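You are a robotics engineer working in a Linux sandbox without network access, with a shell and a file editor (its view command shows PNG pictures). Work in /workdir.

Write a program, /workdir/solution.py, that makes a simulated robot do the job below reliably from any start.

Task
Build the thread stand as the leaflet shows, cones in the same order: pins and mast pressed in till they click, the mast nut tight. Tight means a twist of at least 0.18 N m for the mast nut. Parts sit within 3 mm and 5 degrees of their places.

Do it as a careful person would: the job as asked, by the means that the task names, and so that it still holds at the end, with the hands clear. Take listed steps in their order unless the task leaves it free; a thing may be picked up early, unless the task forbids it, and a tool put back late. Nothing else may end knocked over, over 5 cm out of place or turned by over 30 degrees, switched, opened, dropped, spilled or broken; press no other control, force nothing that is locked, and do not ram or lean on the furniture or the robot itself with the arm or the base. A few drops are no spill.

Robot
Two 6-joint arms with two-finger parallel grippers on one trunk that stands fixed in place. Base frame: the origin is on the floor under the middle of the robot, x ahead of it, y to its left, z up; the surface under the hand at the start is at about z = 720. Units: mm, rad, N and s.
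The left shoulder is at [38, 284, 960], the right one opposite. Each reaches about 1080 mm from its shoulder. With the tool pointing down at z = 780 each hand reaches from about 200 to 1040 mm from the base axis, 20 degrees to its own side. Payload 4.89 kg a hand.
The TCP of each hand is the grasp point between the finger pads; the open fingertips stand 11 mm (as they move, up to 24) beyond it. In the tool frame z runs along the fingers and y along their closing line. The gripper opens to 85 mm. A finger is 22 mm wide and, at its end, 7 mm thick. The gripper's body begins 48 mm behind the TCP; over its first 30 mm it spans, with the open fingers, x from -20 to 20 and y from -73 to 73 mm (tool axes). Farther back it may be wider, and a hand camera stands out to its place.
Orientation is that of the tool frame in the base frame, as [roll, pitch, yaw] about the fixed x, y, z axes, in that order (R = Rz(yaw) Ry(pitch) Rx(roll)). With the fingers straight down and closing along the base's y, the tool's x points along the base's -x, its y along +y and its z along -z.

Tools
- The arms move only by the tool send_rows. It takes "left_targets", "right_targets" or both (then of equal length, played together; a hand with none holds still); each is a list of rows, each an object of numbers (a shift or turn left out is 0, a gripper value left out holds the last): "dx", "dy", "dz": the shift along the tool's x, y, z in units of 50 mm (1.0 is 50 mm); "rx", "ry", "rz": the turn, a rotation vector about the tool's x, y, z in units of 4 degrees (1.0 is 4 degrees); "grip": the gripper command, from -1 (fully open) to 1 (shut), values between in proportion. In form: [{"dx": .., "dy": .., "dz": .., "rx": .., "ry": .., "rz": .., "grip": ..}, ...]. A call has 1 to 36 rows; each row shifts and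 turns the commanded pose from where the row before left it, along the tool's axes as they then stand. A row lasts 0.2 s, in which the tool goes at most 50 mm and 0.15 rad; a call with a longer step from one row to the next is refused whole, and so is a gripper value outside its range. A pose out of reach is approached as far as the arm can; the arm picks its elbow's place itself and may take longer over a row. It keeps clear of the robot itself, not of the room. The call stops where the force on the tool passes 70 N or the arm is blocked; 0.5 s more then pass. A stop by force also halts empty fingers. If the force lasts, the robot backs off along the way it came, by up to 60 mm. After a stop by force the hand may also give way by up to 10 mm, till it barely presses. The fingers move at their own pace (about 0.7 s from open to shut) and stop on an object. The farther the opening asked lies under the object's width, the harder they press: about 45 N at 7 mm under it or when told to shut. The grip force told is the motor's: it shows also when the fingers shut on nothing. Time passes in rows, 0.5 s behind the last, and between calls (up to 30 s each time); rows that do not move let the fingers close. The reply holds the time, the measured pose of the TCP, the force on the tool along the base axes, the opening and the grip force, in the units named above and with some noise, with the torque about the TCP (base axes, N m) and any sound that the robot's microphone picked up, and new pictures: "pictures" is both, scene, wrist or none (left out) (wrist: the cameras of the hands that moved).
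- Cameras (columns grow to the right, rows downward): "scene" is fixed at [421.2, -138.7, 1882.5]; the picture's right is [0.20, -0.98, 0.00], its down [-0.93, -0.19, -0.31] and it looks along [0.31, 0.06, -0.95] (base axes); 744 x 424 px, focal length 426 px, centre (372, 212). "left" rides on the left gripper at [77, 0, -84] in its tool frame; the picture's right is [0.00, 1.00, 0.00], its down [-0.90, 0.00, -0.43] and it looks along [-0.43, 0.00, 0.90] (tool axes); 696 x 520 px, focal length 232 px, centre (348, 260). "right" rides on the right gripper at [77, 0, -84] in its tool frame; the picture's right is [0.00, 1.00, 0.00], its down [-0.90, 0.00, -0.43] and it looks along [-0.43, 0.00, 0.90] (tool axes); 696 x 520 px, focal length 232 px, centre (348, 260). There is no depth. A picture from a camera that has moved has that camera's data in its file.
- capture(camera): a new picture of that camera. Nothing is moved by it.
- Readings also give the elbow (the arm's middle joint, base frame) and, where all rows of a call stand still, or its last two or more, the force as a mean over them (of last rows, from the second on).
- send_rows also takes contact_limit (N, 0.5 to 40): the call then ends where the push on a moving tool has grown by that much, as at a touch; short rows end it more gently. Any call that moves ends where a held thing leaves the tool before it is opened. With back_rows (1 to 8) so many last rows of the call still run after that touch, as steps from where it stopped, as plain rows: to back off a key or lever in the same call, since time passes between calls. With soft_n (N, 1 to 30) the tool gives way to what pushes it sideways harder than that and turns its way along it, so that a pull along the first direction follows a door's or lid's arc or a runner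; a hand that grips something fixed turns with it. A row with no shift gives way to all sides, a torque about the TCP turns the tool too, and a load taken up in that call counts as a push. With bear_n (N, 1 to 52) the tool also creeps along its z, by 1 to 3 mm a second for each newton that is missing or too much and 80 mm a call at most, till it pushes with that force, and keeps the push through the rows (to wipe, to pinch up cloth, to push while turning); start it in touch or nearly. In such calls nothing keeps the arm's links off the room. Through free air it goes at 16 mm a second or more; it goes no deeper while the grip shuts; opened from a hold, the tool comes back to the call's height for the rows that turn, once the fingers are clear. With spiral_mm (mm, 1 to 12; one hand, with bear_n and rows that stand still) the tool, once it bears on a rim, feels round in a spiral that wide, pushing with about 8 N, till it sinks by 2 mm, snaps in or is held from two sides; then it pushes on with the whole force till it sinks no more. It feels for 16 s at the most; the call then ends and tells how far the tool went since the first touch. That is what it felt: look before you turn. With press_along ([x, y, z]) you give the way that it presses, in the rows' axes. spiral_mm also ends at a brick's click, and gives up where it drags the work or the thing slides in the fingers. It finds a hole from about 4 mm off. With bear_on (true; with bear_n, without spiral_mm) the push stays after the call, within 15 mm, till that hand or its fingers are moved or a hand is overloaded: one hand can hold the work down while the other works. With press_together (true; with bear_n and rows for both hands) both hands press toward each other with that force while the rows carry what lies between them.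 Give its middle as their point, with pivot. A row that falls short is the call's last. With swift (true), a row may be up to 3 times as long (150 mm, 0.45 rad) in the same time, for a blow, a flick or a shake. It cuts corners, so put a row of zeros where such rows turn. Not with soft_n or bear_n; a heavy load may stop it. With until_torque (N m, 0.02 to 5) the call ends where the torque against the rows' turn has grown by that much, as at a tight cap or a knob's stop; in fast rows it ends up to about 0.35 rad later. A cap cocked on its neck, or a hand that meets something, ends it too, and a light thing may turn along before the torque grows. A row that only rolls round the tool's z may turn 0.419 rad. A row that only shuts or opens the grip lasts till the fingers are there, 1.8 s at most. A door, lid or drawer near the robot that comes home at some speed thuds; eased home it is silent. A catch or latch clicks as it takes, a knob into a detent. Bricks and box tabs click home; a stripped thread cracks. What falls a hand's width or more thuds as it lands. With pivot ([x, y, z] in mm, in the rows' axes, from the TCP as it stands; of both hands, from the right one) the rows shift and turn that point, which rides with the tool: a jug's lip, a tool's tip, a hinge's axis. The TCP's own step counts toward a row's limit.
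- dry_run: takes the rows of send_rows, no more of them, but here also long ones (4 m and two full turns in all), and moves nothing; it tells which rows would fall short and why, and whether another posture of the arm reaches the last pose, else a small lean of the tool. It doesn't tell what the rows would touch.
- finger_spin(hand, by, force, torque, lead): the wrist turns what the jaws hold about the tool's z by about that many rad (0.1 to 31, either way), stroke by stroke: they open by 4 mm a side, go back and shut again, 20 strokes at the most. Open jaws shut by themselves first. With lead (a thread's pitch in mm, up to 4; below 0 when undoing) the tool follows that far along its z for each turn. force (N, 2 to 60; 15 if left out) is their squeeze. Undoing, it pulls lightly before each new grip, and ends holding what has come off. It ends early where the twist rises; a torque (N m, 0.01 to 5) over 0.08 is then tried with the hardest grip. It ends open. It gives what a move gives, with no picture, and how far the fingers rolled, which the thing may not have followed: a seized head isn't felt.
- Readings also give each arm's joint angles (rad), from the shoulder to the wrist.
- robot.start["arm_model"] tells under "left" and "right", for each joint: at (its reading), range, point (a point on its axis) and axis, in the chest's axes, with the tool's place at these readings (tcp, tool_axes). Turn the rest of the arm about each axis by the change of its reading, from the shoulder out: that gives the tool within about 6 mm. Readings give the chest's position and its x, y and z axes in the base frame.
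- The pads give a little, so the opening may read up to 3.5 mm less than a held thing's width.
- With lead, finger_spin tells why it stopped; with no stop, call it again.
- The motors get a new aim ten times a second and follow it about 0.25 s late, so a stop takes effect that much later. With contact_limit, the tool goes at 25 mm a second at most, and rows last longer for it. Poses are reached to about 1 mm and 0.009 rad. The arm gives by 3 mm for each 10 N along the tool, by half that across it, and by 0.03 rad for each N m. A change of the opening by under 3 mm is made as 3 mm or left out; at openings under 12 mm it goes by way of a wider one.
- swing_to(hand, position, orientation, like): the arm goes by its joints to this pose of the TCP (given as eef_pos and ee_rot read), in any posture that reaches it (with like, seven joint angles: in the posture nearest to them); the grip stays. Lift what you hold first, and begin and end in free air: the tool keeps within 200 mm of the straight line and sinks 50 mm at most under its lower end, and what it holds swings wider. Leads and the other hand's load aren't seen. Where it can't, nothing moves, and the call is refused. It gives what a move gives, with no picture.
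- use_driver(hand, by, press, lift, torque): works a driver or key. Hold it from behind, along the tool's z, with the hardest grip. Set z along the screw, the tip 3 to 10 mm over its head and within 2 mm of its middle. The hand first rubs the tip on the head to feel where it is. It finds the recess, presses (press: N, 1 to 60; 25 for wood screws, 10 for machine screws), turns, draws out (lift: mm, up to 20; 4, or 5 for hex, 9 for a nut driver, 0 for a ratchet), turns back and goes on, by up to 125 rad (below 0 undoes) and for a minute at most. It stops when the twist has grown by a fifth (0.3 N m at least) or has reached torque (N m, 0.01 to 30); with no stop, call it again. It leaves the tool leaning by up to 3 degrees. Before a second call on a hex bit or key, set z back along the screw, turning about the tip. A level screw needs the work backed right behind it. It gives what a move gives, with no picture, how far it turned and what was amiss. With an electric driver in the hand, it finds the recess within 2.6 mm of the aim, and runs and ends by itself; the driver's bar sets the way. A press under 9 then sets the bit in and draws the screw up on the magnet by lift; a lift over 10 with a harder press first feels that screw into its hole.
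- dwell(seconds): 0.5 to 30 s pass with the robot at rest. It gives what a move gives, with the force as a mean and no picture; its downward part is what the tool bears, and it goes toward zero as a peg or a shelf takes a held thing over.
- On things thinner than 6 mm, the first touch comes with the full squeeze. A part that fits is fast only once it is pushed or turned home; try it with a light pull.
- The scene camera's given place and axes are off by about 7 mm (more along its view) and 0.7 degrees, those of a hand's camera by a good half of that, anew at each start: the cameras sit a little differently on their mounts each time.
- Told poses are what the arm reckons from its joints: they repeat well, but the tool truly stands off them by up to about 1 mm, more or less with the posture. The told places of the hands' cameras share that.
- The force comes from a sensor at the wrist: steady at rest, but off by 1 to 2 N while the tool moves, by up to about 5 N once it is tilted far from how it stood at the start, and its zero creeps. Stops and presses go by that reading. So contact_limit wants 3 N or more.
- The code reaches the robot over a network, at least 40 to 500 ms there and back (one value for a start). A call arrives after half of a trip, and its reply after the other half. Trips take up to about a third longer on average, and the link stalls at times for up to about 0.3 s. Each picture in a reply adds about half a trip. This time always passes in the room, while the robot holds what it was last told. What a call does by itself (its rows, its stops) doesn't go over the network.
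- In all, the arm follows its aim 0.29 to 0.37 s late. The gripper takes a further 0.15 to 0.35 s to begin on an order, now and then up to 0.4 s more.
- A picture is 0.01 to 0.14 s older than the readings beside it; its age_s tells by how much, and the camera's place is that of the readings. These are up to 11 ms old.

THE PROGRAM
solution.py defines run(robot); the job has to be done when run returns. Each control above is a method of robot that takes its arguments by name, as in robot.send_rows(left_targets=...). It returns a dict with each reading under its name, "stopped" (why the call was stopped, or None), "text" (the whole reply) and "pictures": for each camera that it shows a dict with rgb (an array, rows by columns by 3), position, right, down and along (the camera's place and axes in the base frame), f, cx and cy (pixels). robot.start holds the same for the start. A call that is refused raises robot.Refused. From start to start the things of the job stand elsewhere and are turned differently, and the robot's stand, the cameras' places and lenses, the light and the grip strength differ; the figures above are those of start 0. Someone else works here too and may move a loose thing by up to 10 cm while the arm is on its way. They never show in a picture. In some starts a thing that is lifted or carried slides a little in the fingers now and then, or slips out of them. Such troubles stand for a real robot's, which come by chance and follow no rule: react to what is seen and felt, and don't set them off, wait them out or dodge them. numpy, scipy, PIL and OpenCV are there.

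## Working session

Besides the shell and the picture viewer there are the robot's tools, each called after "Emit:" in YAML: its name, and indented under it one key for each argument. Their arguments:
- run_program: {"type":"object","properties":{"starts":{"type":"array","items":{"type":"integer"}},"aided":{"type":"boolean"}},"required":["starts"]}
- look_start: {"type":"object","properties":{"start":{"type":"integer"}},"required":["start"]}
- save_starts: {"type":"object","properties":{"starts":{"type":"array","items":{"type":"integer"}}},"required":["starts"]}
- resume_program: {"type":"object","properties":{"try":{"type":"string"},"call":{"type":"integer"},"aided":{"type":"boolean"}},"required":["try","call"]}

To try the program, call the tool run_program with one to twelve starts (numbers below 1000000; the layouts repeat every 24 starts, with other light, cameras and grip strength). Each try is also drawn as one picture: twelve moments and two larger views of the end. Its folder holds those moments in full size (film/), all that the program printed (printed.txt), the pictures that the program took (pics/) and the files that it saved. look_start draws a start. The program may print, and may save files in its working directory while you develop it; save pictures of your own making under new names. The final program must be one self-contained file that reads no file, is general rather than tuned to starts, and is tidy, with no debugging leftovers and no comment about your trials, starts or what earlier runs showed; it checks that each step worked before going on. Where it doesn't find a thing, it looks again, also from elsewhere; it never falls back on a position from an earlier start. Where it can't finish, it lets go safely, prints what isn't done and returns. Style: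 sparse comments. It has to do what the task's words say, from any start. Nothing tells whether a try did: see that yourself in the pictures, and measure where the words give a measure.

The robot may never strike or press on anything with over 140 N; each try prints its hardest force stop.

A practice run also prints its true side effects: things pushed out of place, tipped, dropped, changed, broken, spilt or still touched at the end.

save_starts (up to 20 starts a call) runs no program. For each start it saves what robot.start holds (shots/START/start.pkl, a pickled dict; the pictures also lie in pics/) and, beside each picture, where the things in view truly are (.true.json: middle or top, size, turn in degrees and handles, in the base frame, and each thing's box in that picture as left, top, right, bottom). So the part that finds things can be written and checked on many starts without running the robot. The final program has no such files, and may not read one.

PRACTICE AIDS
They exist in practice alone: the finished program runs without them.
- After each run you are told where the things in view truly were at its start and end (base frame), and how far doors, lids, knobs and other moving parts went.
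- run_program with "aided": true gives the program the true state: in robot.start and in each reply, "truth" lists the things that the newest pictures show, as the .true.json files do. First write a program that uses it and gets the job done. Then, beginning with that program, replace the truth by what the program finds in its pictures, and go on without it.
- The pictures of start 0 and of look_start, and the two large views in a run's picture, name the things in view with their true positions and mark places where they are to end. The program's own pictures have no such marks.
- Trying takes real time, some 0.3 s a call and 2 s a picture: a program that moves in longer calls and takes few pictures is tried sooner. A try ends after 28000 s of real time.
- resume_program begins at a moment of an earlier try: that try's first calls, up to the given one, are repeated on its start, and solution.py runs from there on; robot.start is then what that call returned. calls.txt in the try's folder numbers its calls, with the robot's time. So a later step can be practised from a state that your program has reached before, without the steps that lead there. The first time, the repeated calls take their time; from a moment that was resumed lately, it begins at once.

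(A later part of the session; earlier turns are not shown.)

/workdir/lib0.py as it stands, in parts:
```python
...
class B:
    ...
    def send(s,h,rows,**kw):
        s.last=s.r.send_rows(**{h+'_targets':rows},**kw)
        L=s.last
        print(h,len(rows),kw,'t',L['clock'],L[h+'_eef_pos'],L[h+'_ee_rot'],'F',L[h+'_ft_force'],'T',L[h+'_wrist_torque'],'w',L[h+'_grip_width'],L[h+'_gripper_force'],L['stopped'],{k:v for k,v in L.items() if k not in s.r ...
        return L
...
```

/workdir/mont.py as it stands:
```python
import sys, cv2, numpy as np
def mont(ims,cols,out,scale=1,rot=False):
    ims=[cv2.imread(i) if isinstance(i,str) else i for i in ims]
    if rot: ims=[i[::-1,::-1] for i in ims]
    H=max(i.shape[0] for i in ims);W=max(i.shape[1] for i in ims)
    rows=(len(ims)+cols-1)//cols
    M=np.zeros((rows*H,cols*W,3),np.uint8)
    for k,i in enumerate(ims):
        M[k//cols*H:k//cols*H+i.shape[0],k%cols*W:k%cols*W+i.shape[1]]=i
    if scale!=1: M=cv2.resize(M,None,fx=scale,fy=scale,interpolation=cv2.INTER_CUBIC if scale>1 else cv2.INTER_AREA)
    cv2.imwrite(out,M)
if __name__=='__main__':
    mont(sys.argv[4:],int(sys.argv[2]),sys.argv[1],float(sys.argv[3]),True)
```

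```bash
cd /workdir; sed -i "s/,{k:v for k,v in L.items() if k not in s.r.start and k!='truth'})/,{k:v for k,v in L.items() if k not in s.r.start and k!='truth' and 'allow' not in k and 'mean' not in k})/" lib0.py; sed 's/ F \[.*\] w/ w/; s/None.*//' runs/005_start0/printed.txt | sed -n '1,26p;70,84p'; cd runs/005_start0; python3 -c "
import pickle,sys
sys.path.insert(0,'/workdir')
from mont import mont
def im(n): 
    L=pickle.load(open(n+'.pkl','rb')); return list(L['pictures'].values())[0]['rgb'][...,::-1]
mont([im(n) for n in 'r1 r2 r3 r4 r5 r6'.split()],2,'/workdir/v/a.png',1,True)
mont([im(n) for n in 'r7 n1 p1 g1.0 l7 l8'.split()],2,'/workdir/v/b.png',1,True)
"
```

```text
left 6 {} t 2.1 [499.8, 450.2, 1049.7] [-3.138, 0.002, 3.141] w 85.1 0.0 
right 8 {} t 5.5 [750.0, -100.8, 900.2] [-3.141, 0.0, 3.14] w 85.1 0.1 
right 2 {} t 7.8 [749.8, -99.8, 900.0] [-3.14, 0.0, 3.14] w 85.1 0.0 
right 2 {} t 9.1 [749.8, -99.8, 900.0] [-3.14, 0.0, 3.14] w 85.1 0.1 
right 1 {} t 10.2 [749.8, -99.8, 900.0] [-3.14, 0.0, 3.14] w 85.1 0.0 
right 2 {} t 11.6 [749.8, -99.8, 900.0] [-3.14, 0.0, 3.14] w 85.1 0.0 
right 1 {} t 12.7 [749.0, -100.2, 900.2] [-3.14, 0.0, 3.14] w 85.1 0.1 
right 2 {} t 14.0 [749.0, -100.2, 900.3] [-3.14, 0.0, 3.14] w 85.1 0.1 
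right 1 {} t 15.2 [749.0, -100.2, 900.3] [-3.14, 0.0, 3.14] w 85.1 0.1 
right 2 {} t 16.5 [749.0, -100.2, 900.3] [-3.14, 0.0, 3.14] w 85.1 0.1 
right 1 {} t 17.6 [749.0, -100.2, 900.3] [-3.14, 0.0, 3.14] w 85.1 0.0 
right 2 {} t 18.9 [749.0, -100.2, 900.3] [-3.14, 0.0, 3.14] w 85.1 0.1 
right 1 {} t 20.1 [749.0, -100.2, 900.3] [-3.14, 0.0, 3.14] w 85.1 0.0 
right 2 {} t 21.4 [749.0, -100.2, 900.3] [-3.14, 0.0, 3.14] w 85.1 0.0 
right 1 {} t 22.5 [749.0, -100.2, 900.3] [-3.14, 0.0, 3.14] w 85.1 0.1 
right 2 {} t 23.9 [749.0, -100.2, 900.3] [-3.14, 0.0, 3.14] w 85.1 0.2 
right 2 {} t 25.2 [648.9, -100.0, 899.5] [-3.142, 0.003, 3.14] w 85.1 0.2 
right 2 {} t 26.5 [749.0, -99.3, 899.6] [-3.14, -0.002, 3.141] w 85.1 0.1 
right 2 {} t 28.8 [749.5, -1.2, 899.8] [-3.142, 0.0, 3.14] w 85.1 0.1 
right 2 {} t 31.0 [749.2, -99.2, 899.6] [-3.14, 0.0, 3.14] w 85.1 0.1 
right 2 {} t 32.4 [749.1, -99.2, 899.6] [-3.14, 0.0, 3.14] w 85.1 0.1 
right 2 {} t 33.7 [769.7, -90.0, 859.5] [-3.14, 0.0, 3.14] w 85.1 0.1 
right 2 {} t 35.0 [769.7, -90.0, 859.9] [-3.14, 0.0, 3.14] w 85.1 0.0 
right 7 {} t 37.7 [740.7, -90.4, 859.8] [-3.141, 0.002, -2.239] w 85.1 0.2 
right 2 {} t 39.1 [740.6, -90.4, 859.8] [-3.141, 0.002, -2.239] w 85.1 0.0 
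right 13 {} t 43.0 [739.8, -89.9, 860.0] [-3.14, 0.003, 2.246] w 85.1 0.2 
right 2 {} t 130.8 [549.9, -365.2, 899.9] [3.136, -0.002, -3.14] w 64.4 0.1 
right 1 {} t 132.9 [549.9, -365.2, 899.9] [3.136, -0.002, -3.14] w 42.5 0.1 
right 2 {} t 134.3 [549.9, -365.2, 899.9] [3.136, -0.002, -3.14] w 42.5 0.0 
right 1 {} t 136.4 [549.9, -365.2, 899.9] [3.136, -0.002, -3.14] w 25.2 0.1 
right 2 {} t 137.8 [549.9, -365.2, 899.9] [3.136, -0.002, -3.14] w 25.2 0.0 
right 1 {} t 139.7 [549.9, -365.2, 899.9] [3.136, -0.002, -3.14] w 13.1 0.1 
right 2 {} t 141.0 [549.9, -365.2, 899.9] [3.136, -0.002, -3.14] w 13.1 0.1 
right 1 {} t 142.9 [549.9, -365.2, 899.9] [3.136, -0.002, -3.14] w 0.0 33.0 
right 2 {} t 144.3 [549.9, -365.2, 899.9] [3.136, -0.002, -3.14] w 0.0 33.3 
right 1 {} t 146.8 [549.9, -365.2, 900.0] [3.136, -0.002, -3.14] w 85.1 0.2 
right 4 {} t 148.6 [499.7, -449.5, 1049.7] [-3.14, 0.002, -3.14] w 85.1 0.2 
left 13 {} t 153.0 [770.4, -29.4, 901.2] [3.142, 0.0, 3.141] w 85.1 0.0 
left 2 {} t 155.2 [769.5, -29.5, 900.1] [3.142, 0.0, 3.141] w 85.1 0.1 
left 7 {} t 158.0 [740.4, -60.1, 900.4] [-3.142, 0.0, 2.239] w 85.1 0.1 
left 2 {} t 159.3 [740.5, -60.0, 900.3] [3.142, 0.0, 2.241] w 85.1 0.0 
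```

View /workdir/v/a.png

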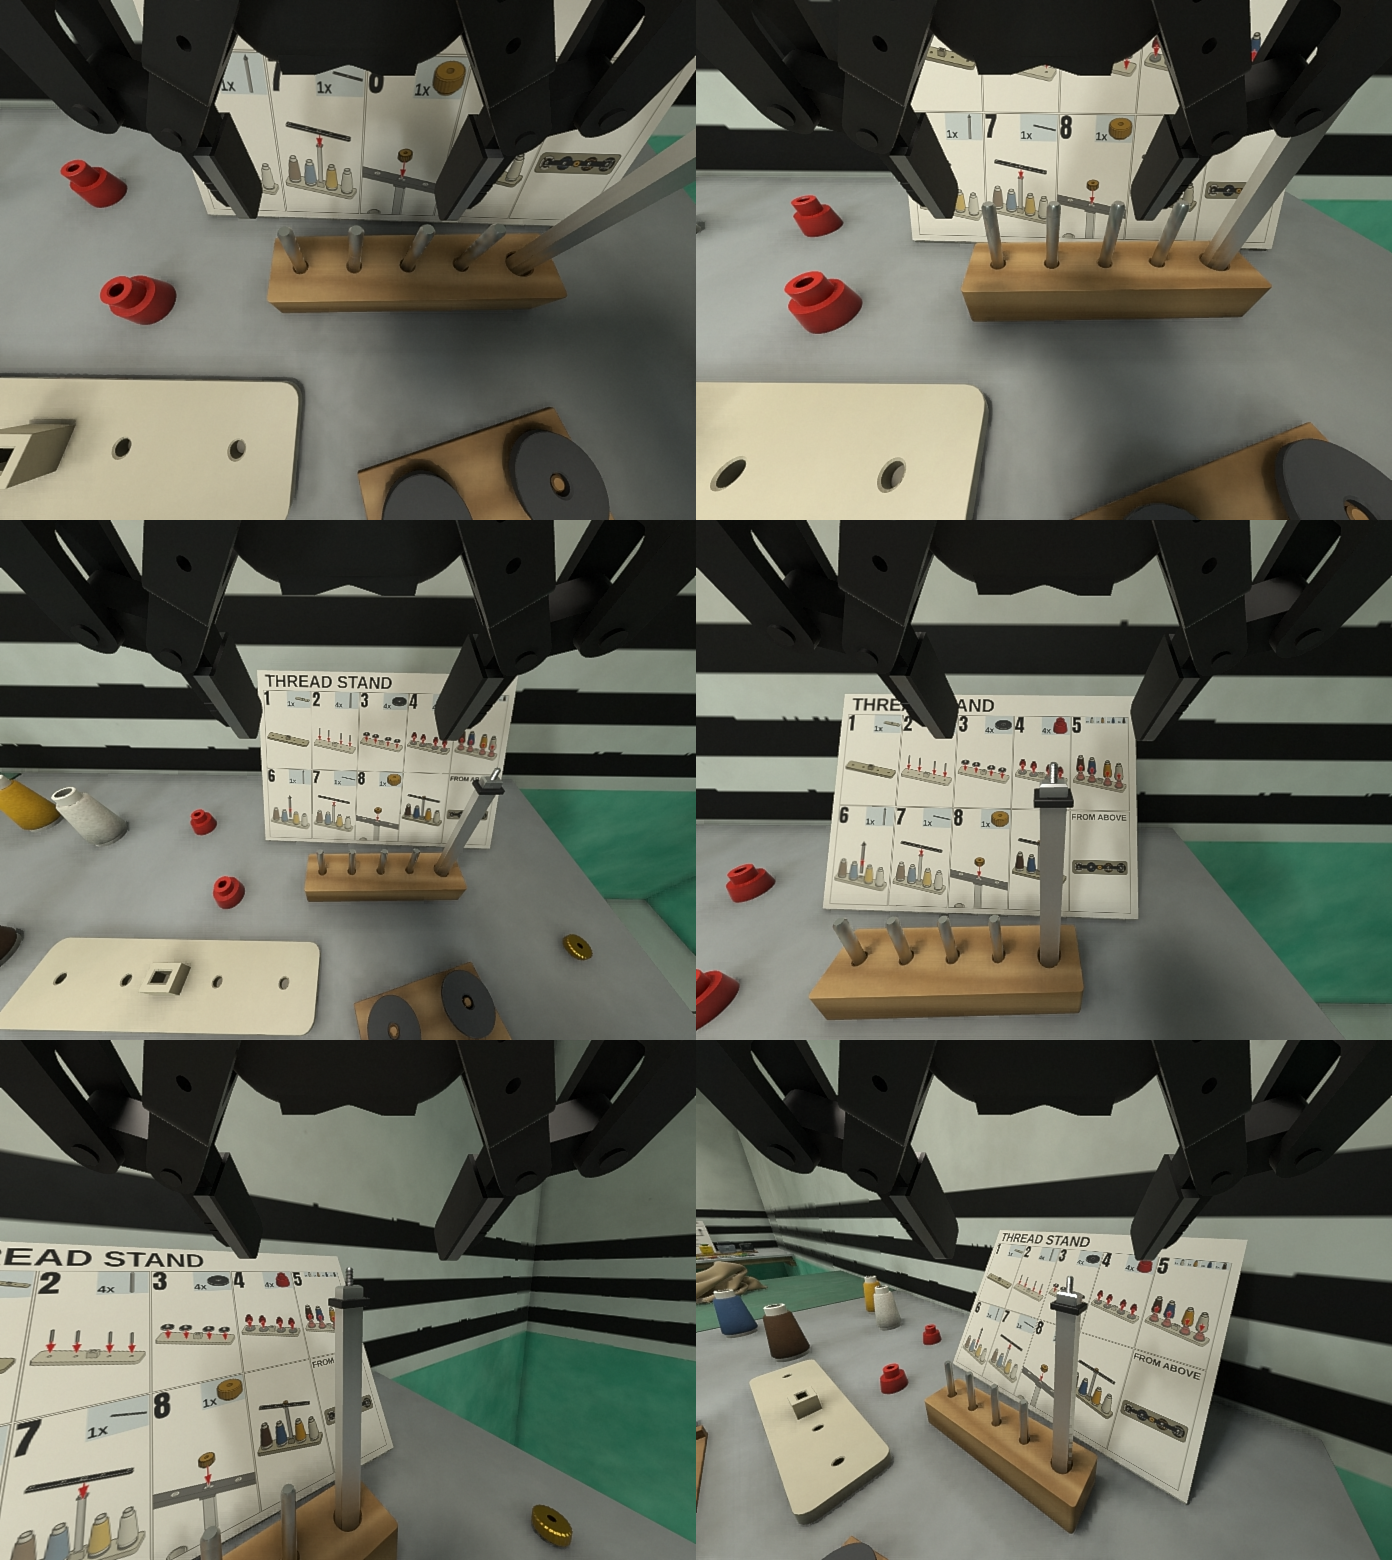

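View /workdir/v/b.png

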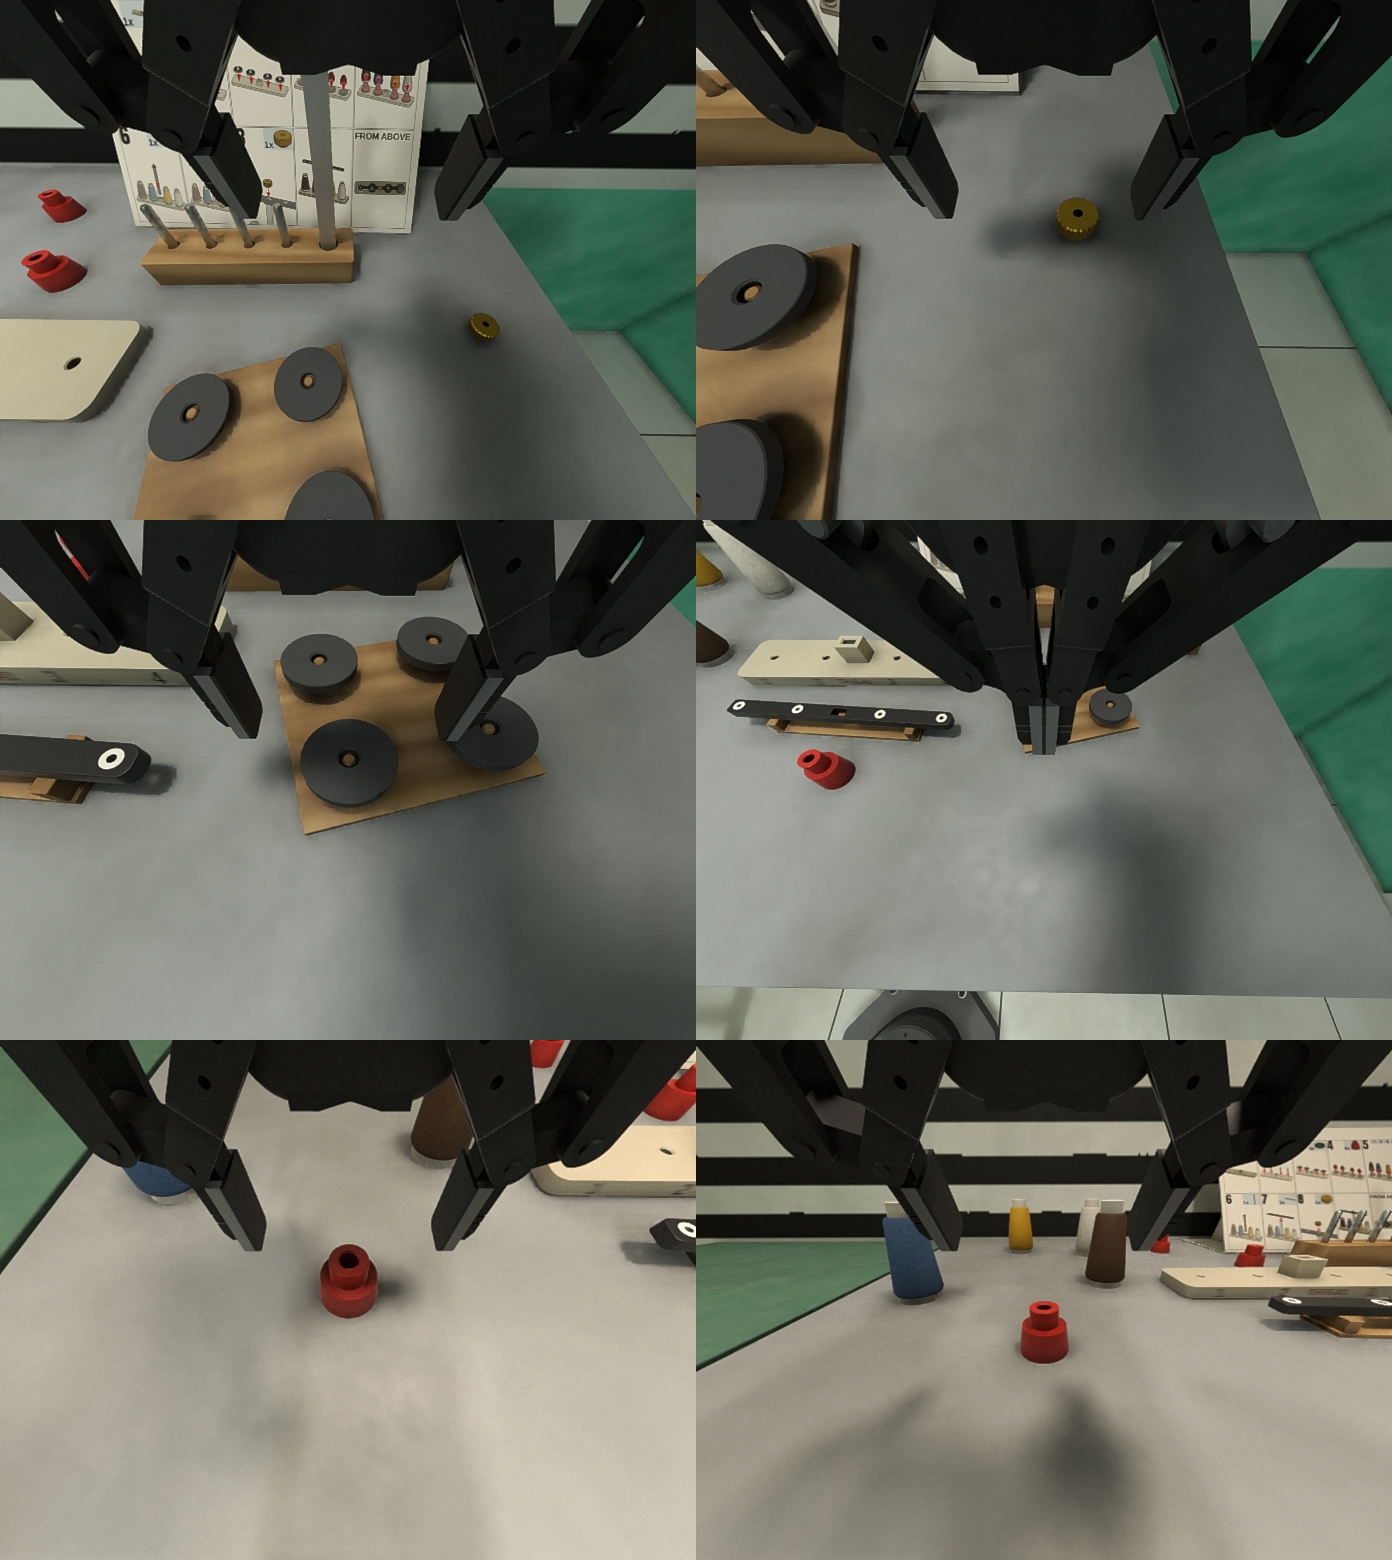

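```bash
cd /workdir
cat > vis0.py <<'E'
import numpy as np, cv2, pickle
from scipy.spatial.transform import Rotation as Rot
from scipy.ndimage import map_coordinates, gaussian_filter1d
from scipy.optimize import least_squares
class View:
    def __init__(s,p,fix=None):
        s.rgb=p['rgb'].astype(np.float32); s.g=s.rgb.mean(2)
        s.C0=np.array(p['position'],float); M=np.array([p['right'],p['down'],p['along']],float)
        u,_,v=np.linalg.svd(M); s.M0=u@v; s.f=p['f']; s.c=np.array([p['cx'],p['cy']])-0.5
        s.fix(np.zeros(6) if fix is None else fix)
    def fix(s,e):
        s.C=s.C0+s.M0.T@e[:3]; s.M=Rot.from_rotvec(np.array(e[3:6])/100).as_matrix()@s.M0
        s.k=e[6] if len(e)>6 else 0; s.fs=1+e[7]/100 if len(e)>7 else 1
    def proj(s,P):
        d=(np.asarray(P,float)-s.C)@s.M.T
        x=d[...,:2]/np.maximum(d[...,2:],1e-3)
        return s.c+s.f*s.fs*x*(1+s.k/100*(x**2).sum(-1,keepdims=True))
    def ray(s,q):
        q=np.asarray(q,float); x=(q-s.c)/s.f
        return np.concatenate([x,np.ones_like(x[...,:1])],-1)@s.M
    def hit(s,q,z):
        r=s.ray(q); return s.C+r*((z-s.C[2])/r[...,2:])
    def warp(s,P):
        q=s.proj(P).astype(np.float32)
        return cv2.remap(s.rgb,q[...,0],q[...,1],cv2.INTER_CUBIC)
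    def top(s,c,z,hx,hy,res):
        Y,X=np.meshgrid(c[1]+np.arange(hy,-hy,-res),c[0]+np.arange(hx,-hx,-res))
        return s.warp(np.stack([X,Y,0*X+z],-1))
def load(path,fix=None):
    return View(list(pickle.load(open(path+'.pkl','rb'))['pictures'].values())[0],fix)
def circle(c,r,n=32):
    a=np.arange(n)*2*np.pi/n; N=np.stack([np.cos(a),np.sin(a),0*a],1)
    return np.asarray(c)+r*N, np.stack([-N[:,1],N[:,0],0*a],1),N
def edges(v,P,T,N,pol,reach,img=None):
    q=v.proj(P); t=v.proj(P+0.1*T)-q; t/=np.linalg.norm(t,axis=1,keepdims=True)+1e-9
    n=np.stack([t[:,1],-t[:,0]],1); n*=np.sign(((v.proj(P+0.1*N)-q)*n).sum(1))[:,None]
    s=np.arange(-reach-1,reach+1.01,0.25)
    Q=q[:,None]+n[:,None]*s[None,:,None]
    pr=map_coordinates(v.g if img is None else img,[Q[...,1],Q[...,0]],order=1,mode='nearest')
    d=gaussian_filter1d(pr,2.0,axis=1,order=1)*4
    d=np.abs(d) if pol==0 else d*pol
    k=np.argmax(d[:,4:-4],1)+4; i=np.arange(len(k))
    a,b,c=d[i,k-1],d[i,k],d[i,k+1]
    off=s[k]+0.25*np.clip(0.5*(a-c)/np.minimum(a-2*b+c,-1e-6),-1,1)
    ok=(b>=a)&(b>=c)&(b>3)&(q[:,0]>4)&(q[:,0]<691)&(q[:,1]>4)&(q[:,1]<515)&((P-v.C)@v.M[2]>20)
    return q+n*off[:,None],n,ok,b
def save(name,ims,cols,scale=1):
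    from mont import mont
    mont([np.clip(i,0,255).astype(np.uint8)[...,::-1].copy() for i in ims],cols,'/workdir/v/'+name+'.png',scale)
E
cat > m1.py <<'E'
from vis0 import *
def eyes(v):
    im=v.top([681,-98],748,40,170,0.5).mean(2)
    yy,xx=np.mgrid[-24:25,-24:25]*0.5; r=np.hypot(xx,yy)
    t=((r>3.2)&(r<7)).astype(np.float32); m=(r<10).astype(np.float32)
    sc=cv2.matchTemplate(im,t,cv2.TM_CCOEFF_NORMED); out={}
    for k in range(4):
        _,mx,_,l=cv2.minMaxLoc(sc)
        if mx<0.6: break
        p=np.array([681+40-(l[1]+24)*0.5,-98+170-(l[0]+24)*0.5,748]); out[int(np.argmin(abs(p[1]+98-np.array([135,45,-45,-135]))))]=p
        cv2.circle(sc,l,60,0,-1)
    return out
for names in ([f'c{i}' for i in range(11)],[f'l{i}' for i in range(5)]):
    V=[load('runs/005_start0/'+n) for n in names]
    obs=[]
    for i,v in enumerate(V):
        for k,p in eyes(v).items():
            r=7.
            for it in range(3):
                q,n,ok,b=edges(v,*circle(p,r),-1,2)
                W=v.hit(q[ok],748)
                s=least_squares(lambda x:np.hypot(W[:,0]-x[0],W[:,1]-x[1])-x[2],[p[0],p[1],r],loss='soft_l1',f_scale=0.2)
                p=np.array([*s.x[:2],748]);r=s.x[2]
            if ok.sum()>28 and np.std(s.fun)<0.3: obs.append((i,k,v.proj(p),r))
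    print(len(obs),'r',np.round([o[3] for o in obs],1))
    for ne in (6,8):
        def res(x):
            for v in V: v.fix(x[12:])
            P=x[:12].reshape(4,3)
            return np.concatenate([V[i].proj(P[k])-q for i,k,q,r in obs])
        x0=np.r_[np.array([[681+t*0.07,-98+t,748] for t in (135,45,-45,-135)]).ravel(),np.zeros(ne)]
        s=least_squares(res,x0,loss='soft_l1',f_scale=0.3)
        print(np.round(s.x[:12].reshape(4,3),2),np.round(s.x[12:],3),np.std(s.fun))
        print(np.round(np.linalg.norm(np.diff(s.x[:12].reshape(4,3),axis=0),axis=1),2))
        if ne==6:
            np.save('fix_'+names[0][0],s.x[12:]); print(np.round(s.fun.reshape(-1,2),2).T)
E
python3 m1.py
```

```text
39 r [6.9 6.8 6.9 6.8 6.9 6.9 7.  7.  6.8 7.  7.  6.9 6.8 7.  7.  7.  6.9 6.9
 7.  6.8 7.1 7.  6.9 6.8 6.8 6.9 6.9 6.9 7.  6.9 6.8 6.9 7.  6.9 6.9 7.
 7.  7.  7. ]
[[ 690.02   35.71  747.85]
 [ 684.5   -44.12  747.76]
 [ 676.93 -153.95  747.75]
 [ 671.47 -233.8   747.75]] [-0.638  1.863  7.261 -0.206 -0.444  1.107] 0.18747371309054014
[ 80.02 110.09  80.03]
[[-0.05  0.08  0.08 -0.07 -0.05 -0.09 -0.02  0.02  0.    0.03  0.08  0.12
   0.16  0.19 -0.02 -0.15 -0.07 -0.11 -0.04 -0.04  0.06  0.8   0.47  0.13
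   0.14 -0.18 -0.21 -0.33 -0.09  0.15  0.07  0.06  0.15 -0.2  -0.32 -0.08
   0.    0.09 -0.13]
 [-0.25 -0.25 -0.08 -0.19  0.23  0.18 -0.19 -0.24 -0.26 -0.17  0.21  0.47
   0.35  0.13 -0.21 -0.28 -0.16 -0.23 -0.06  0.04 -0.12  0.28  0.11  0.05
   0.08  0.16  0.2   0.13  0.11 -0.03  0.02  0.03  0.05  0.01  0.01 -0.07
  -0.06  0.03 -0.05]]
[[ 690.06   35.76  747.81]
 [ 684.49  -44.08  747.78]
 [ 676.9  -153.98  747.76]
 [ 671.47 -233.77  747.78]] [-6.040e-01  1.901e+00  7.101e+00 -2.200e-01 -4.290e-01  1.100e+00
  1.080e-01 -1.000e-03] 0.1834850968834867
[ 80.03 110.16  79.98]
20 r [6.9 6.9 7.  6.9 6.8 6.8 7.1 7.1 6.8 6.9 7.  7.2 6.8 6.9 6.8 6.9 7.  6.9
 6.9 7. ]
[[ 689.42   37.64  748.54]
 [ 683.79  -42.21  748.42]
 [ 675.91 -152.03  748.56]
 [ 670.26 -231.93  748.53]] [ 1.436 -4.023  2.058  0.636  0.425 -0.188] 0.05008567344807278
[ 80.05 110.11  80.1 ]
[[ 0.01 -0.03 -0.08  0.1  -0.04 -0.05 -0.04 -0.11  0.04  0.   -0.02 -0.03
   0.   -0.03 -0.02  0.04 -0.    0.06  0.09 -0.01]
 [ 0.02 -0.02 -0.07  0.09  0.07  0.05  0.02  0.05 -0.01 -0.08 -0.06 -0.04
  -0.02  0.04 -0.02 -0.07  0.02 -0.01 -0.    0.05]]
[[ 689.42   37.76  748.47]
 [ 683.72  -42.15  748.3 ]
 [ 675.82 -152.11  748.43]
 [ 670.23 -231.93  748.4 ]] [ 1.593 -3.978  1.211  0.609  0.495 -0.213  0.242  0.26 ] 0.030688895074185728
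[ 80.12 110.24  80.01]
```

```bash
cd /workdir; cat > m2.py <<'E'
from vis0 import *
fr=np.load('fix_c.npy'); fl=np.load('fix_l.npy')
L=lambda n: load('runs/005_start0/'+n, fl if n[0]=='l' else fr)
L4=lambda n: load('runs/004_start0/'+n, fl if n in('a13','a14') else fr)
def grid(im,c0,c1,h0,h1,res,step=10):
    im=np.clip(im,0,255).astype(np.uint8).copy()
    for t in np.arange(np.ceil((c1-h1)/step)*step,c1+h1,step):
        u=int(round((c1+h1-t)/res)); cv2.line(im,(u,0),(u,6),(0,255,0),1); cv2.putText(im,f'{t:.0f}',(u-12,18),0,0.33,(0,255,0),1)
    for t in np.arange(np.ceil((c0-h0)/step)*step,c0+h0,step):
        u=int(round((c0+h0-t)/res)); cv2.line(im,(0,u),(6,u),(0,255,0),1); cv2.putText(im,f'{t:.0f}',(8,u+4),0,0.33,(0,255,0),1)
    return im
def top(v,c,z,hx,hy,res,step=10): return grid(v.top(c,z,hx,hy,res),c[0],c[1],hx,hy,res,step)
def front(v,x,cy,cz,hy,hz,res,step=10):
    Y,Z=np.meshgrid(cy+np.arange(hy,-hy,-res),cz+np.arange(hz,-hz,-res))
    return grid(v.warp(np.stack([0*Y+x,Y,Z],-1)),cz,cy,hz,hy,res,step)
def fit(V,model,x0,pol,reach=(4,3,2,1.5,1.5),img=None):
    x=np.array(x0,float)
    for r in reach:
        E=[edges(v,*model(x),pol,r,None if img is None else img(v)) for v in V]
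        res=lambda y: np.concatenate([((v.proj(model(y)[0])-q)*n).sum(1)[ok] for v,(q,n,ok,b) in zip(V,E)])
        s=least_squares(res,x,loss='cauchy',f_scale=0.3*r/1.5); x=s.x
    return np.round(x,2),round(float(np.median(abs(s.fun))),2),len(s.fun)
def rect(c,hx,hy,yaw,n=8,m=0.8):
    t=np.linspace(-m,m,n); o=np.ones(n)
    P=np.r_[np.c_[hx*o,hy*t],np.c_[-hx*o,hy*t],np.c_[hx*t,hy*o],np.c_[hx*t,-hy*o]]
    N=np.repeat([[1,0],[-1,0],[0,1],[0,-1.]],n,0)
    R=Rot.from_euler('z',yaw/100).as_matrix(); z=np.zeros((4*n,1))
    P=np.c_[P,z]@R.T+c; N=np.c_[N,z]@R.T
    return P,np.c_[-N[:,1],N[:,0],z],N
if __name__=='__main__':
    save('a',[top(L('c9'),[785,-80],736,60,190,0.27,20),top(L('c10'),[681,-98],748,30,190,0.27,20),front(L('c6'),745,-80,745,190,35,0.27,20)],1)
E
python3 m2.py
```

```text
(no output)
```

View /workdir/v/a.png

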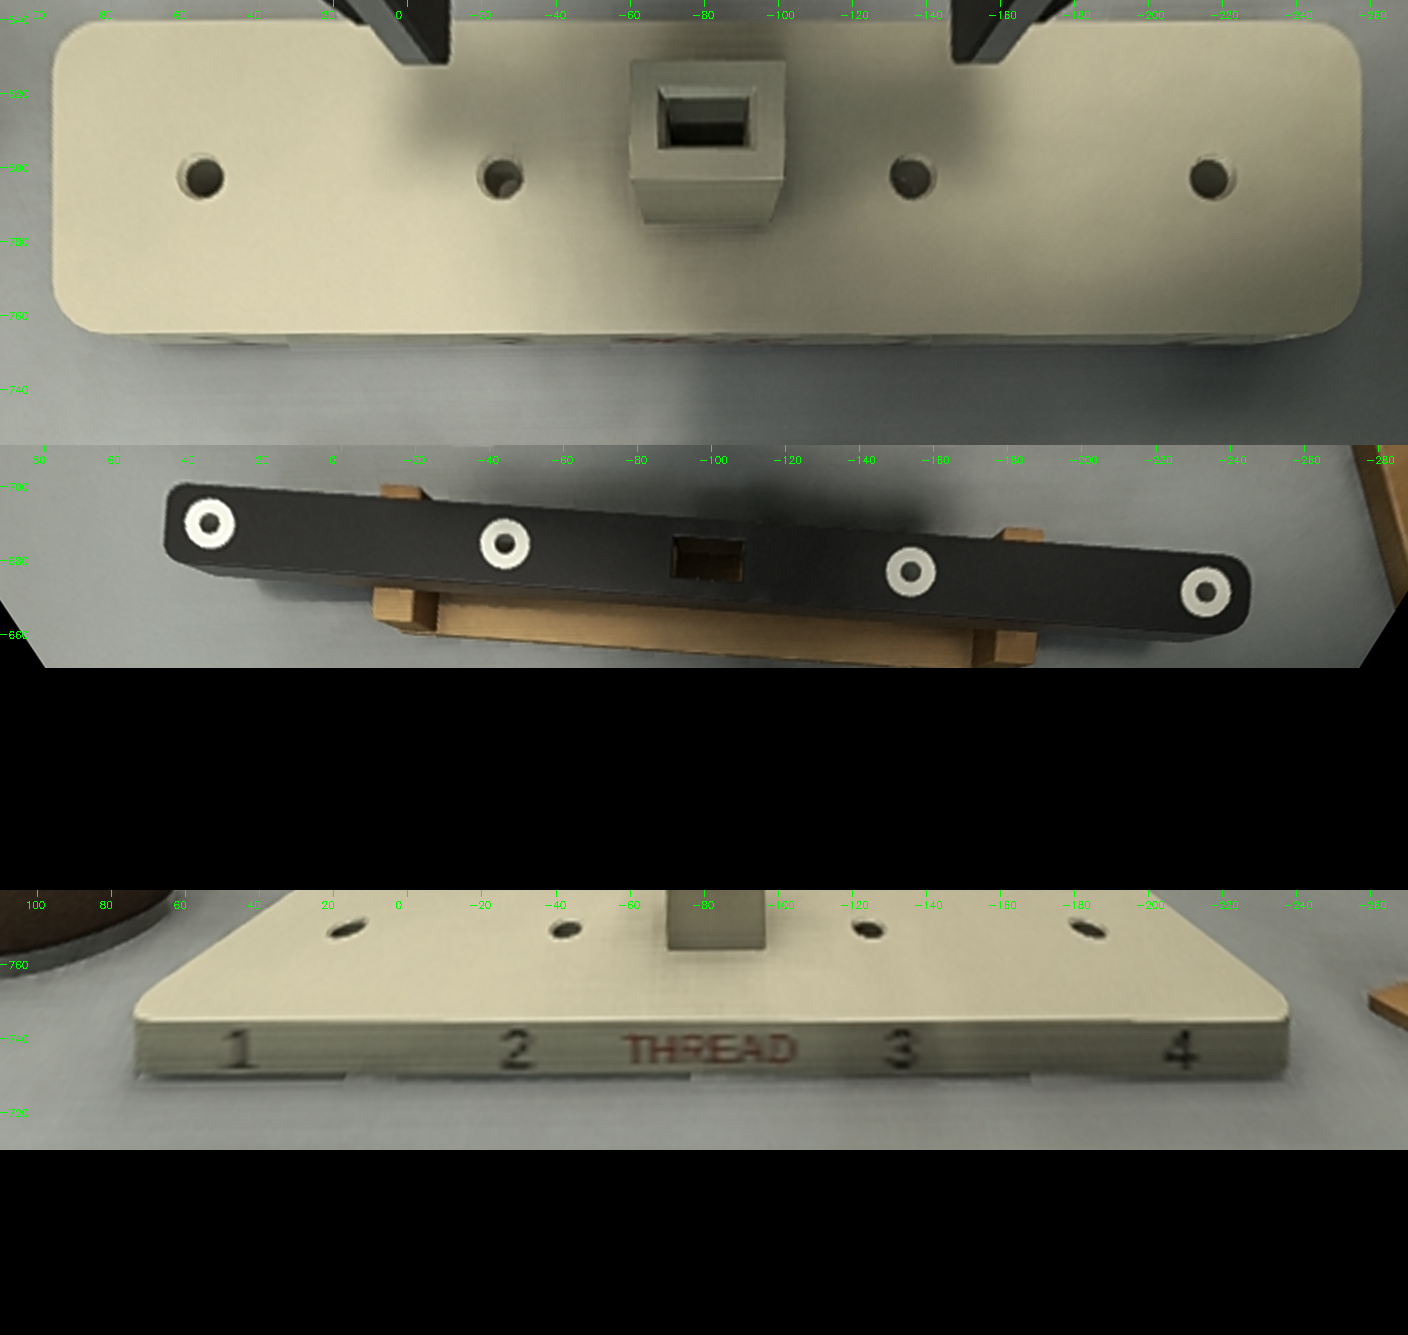

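```bash
cd /workdir; cat > m3.py <<'E'
from m2 import *
V=[L(n) for n in 'c0 c1 c2 c7 c9'.split()]
print('base top',fit(V,lambda x:rect(x[:3],x[3],x[4],x[5]),[797.5,-80.5,736,42,176,0],-1))
for y in (55,-25,-135.5,-215.5):
    print('hole inner',fit(V,lambda x:circle(x[:3],x[3]),[797.5,y,735,5.2],1,(2,1.5,1.5)))
print('socket out',fit(V,lambda x:rect(x[:3],x[3],x[4],0),[797.5,-80.5,764,13,17,],0,(2,2,1.5,1.5)))
print('socket in',fit(V,lambda x:rect(x[:3],x[3],x[4],0),[797.5,-80.5,764,6,10,],1,(2,2,1.5,1.5)))
V=[L(n) for n in 'c0 c1 c2 c10'.split()]
print('guide',fit(V,lambda x:rect(x[:3],x[3],x[4],x[5]),[681,-99,748,11,148,-7],1))
V=[L(n) for n in 'p0 p1'.split()]+[L4('a6'),L4('a7')]
print('pad',fit(V,lambda x:circle(x[:3],x[3]),[677,-364,745,28],1,img=lambda v:v.rgb[...,0]))
print('pad hole',fit(V,lambda x:circle(x[:3],x[3]),[677,-364,745,6.5],1,(2,1.5,1.5)))
z=lambda v,c,zz,h,res:top(v,c,zz,h,h,res)
save('a',[z(L('c9'),[797,-80],764,25,0.15),z(L('c0'),[797,-80],764,25,0.15),z(L('p1'),[677,-364],745,37,0.222),z(L('n1'),[827,-600],732,37,0.222),z(L('n0'),[827,-600],732,37,0.222),z(L('l7'),[655,275],760,37,0.222),z(L('l6'),[655,275],760,37,0.222),z(L('l5'),[821,183],836,37,0.222),
 front(L('l8'),655,275,745,37,37,0.222),front(L('l9'),821,183,780,74,74,0.444),front(L('r2'),927,-295,790,37,37,0.222),front(L('r4'),931,-430,960,37,37,0.222)],4)
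E
python3 m3.py
```

```text
base top (array([ 7.9643e+02, -8.0840e+01,  7.3754e+02,  4.1810e+01,  1.7467e+02,
       -7.0000e-02]), 0.15, 149)
hole inner (array([796.49,  53.93, 736.82,   5.15]), 0.14, 160)
hole inner (array([796.28, -25.96, 736.75,   5.3 ]), 0.19, 160)
hole inner (array([ 795.96, -135.31,  737.42,    5.35]), 0.22, 159)
hole inner (array([ 796.18, -215.39,  736.88,    5.21]), 0.18, 160)
socket out (array([796.45, -80.82, 763.21,  12.93,  16.77]), 0.18, 158)
socket in (array([796.38, -79.91, 762.46,   5.41,  10.06]), 0.15, 157)
guide (array([680.75, -99.01, 747.07,  10.97, 147.89,  -6.92]), 0.22, 102)
pad (array([ 675.91, -364.2 ,  743.77,   28.07]), 0.26, 107)
pad hole (array([ 676.18, -364.02,  744.44,    7.  ]), 0.27, 84)
```

View /workdir/v/a.png

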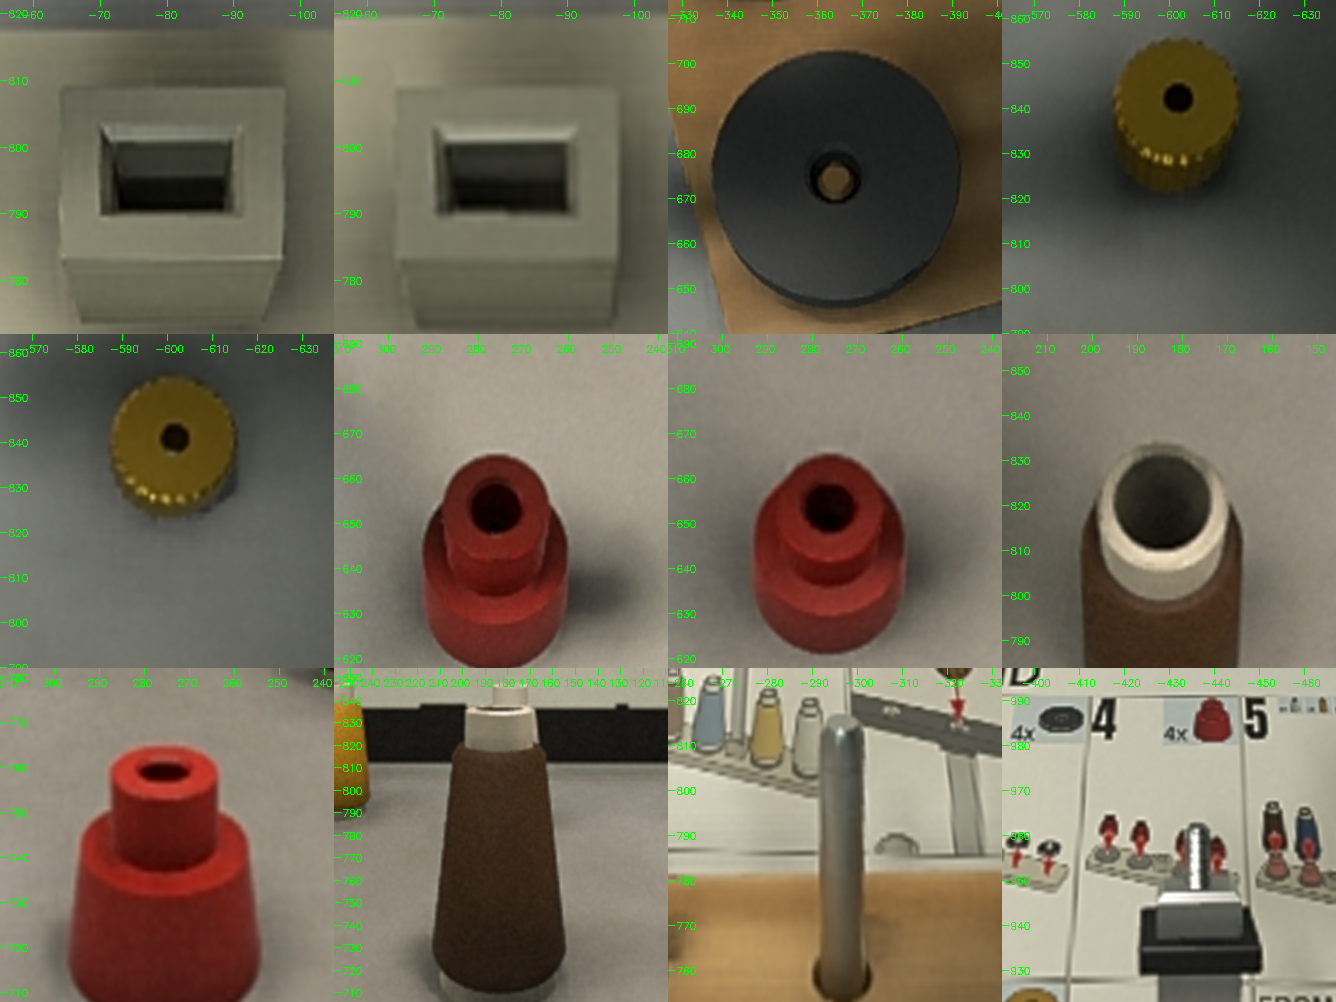

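```bash
cd /workdir; cat > m4.py <<'E'
from m2 import *
np.set_printoptions(suppress=True)
V=[L(n) for n in 'n0 n1 r7 r3'.split()]+[L4('a6'),L4('a5'),L4('a4')]
print('nut hole',fit(V[:3]+V[4:5],lambda x:circle(x[:3],x[3]),[841,-601,733,3],1,(3,2,1.5,1.5)))
V=[L(n) for n in 'l6 l7 l8'.split()]
print('holder hole',fit(V,lambda x:circle(x[:3],x[3]),[654,276,760,6],1,(3,2,1.5,1.5),img=lambda v:v.rgb[...,0]))
print('holder neck',fit(V,lambda x:circle(x[:3],x[3]),[654,276,760,12],0,(2,1.5,1.5)))
print('holder shoulder',fit(V,lambda x:circle(x[:3],x[3]),[654,276,744,18.5],0,(2,1.5,1.5)))
V=[L('l5'),L4('a13'),L('l9'),L('l0')]
print('cone in',fit(V,lambda x:circle(x[:3],x[3]),[821,184,836,11],1,(3,2,1.5,1.5)))
print('cone out',fit(V,lambda x:circle(x[:3],x[3]),[821,184,836,14],0,(2,1.5,1.5)))
V=[L(n) for n in 'r0 r1 r2 r3 r4 r6 r7'.split()]+[L4('a3'),L4('a2')]
print('rack',fit(V,lambda x:rect(x[:3],x[3],x[4],x[5]),[927,-341,756,22,115,2.5],0))
for y in (-250,-295,-340,-385): print('rack hole',fit(V,lambda x:circle(x[:3],x[3]),[926,y,756,6.5],1,(2,1.5,1.5)))
save('a',[top(L('r1'),[927,-341],756,45,140,0.4),top(L4('a3'),[927,-341],756,45,140,0.4),top(L('r4'),[927,-341],756,45,140,0.4),top(L4('a6'),[927,-341],756,45,140,0.4),
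 top(L4('a6'),[730,-396],726,110,140,0.4,20),top(L('l0'),[681,-98],726,110,140,0.4,20)],2)
E
python3 m4.py; python3 -c "
import cv2
a=cv2.imread('/workdir/v/a.png'); cv2.imwrite('/workdir/v/a.png',__import__('numpy').vstack([a[:226],a[550:776],a[1100:]]))"
```

```text
nut hole (array([ 839.56, -601.43,  735.48,    3.1 ]), 0.12, 128)
holder hole (array([653.67, 276.13, 759.41,   5.53]), 0.21, 96)
holder neck (array([653.47, 276.07, 759.91,  11.91]), 0.12, 91)
holder shoulder (array([653.49, 276.08, 744.38,  18.38]), 0.16, 82)
cone in (array([820.65, 184.44, 836.13,  10.76]), 0.14, 127)
cone out (array([820.49, 184.4 , 835.04,  14.52]), 0.26, 113)
rack (array([ 924.17, -342.83,  758.76,   26.54,  116.17,    2.81]), 0.24, 169)
rack hole (array([ 925.12, -251.37,  759.38,    6.68]), 0.16, 243)
rack hole (array([ 926.27, -296.55,  759.55,    6.67]), 0.17, 240)
rack hole (array([ 927.49, -341.51,  759.6 ,    6.63]), 0.16, 243)
rack hole (array([ 925.49, -383.89,  758.71,    5.99]), 0.75, 121)
```

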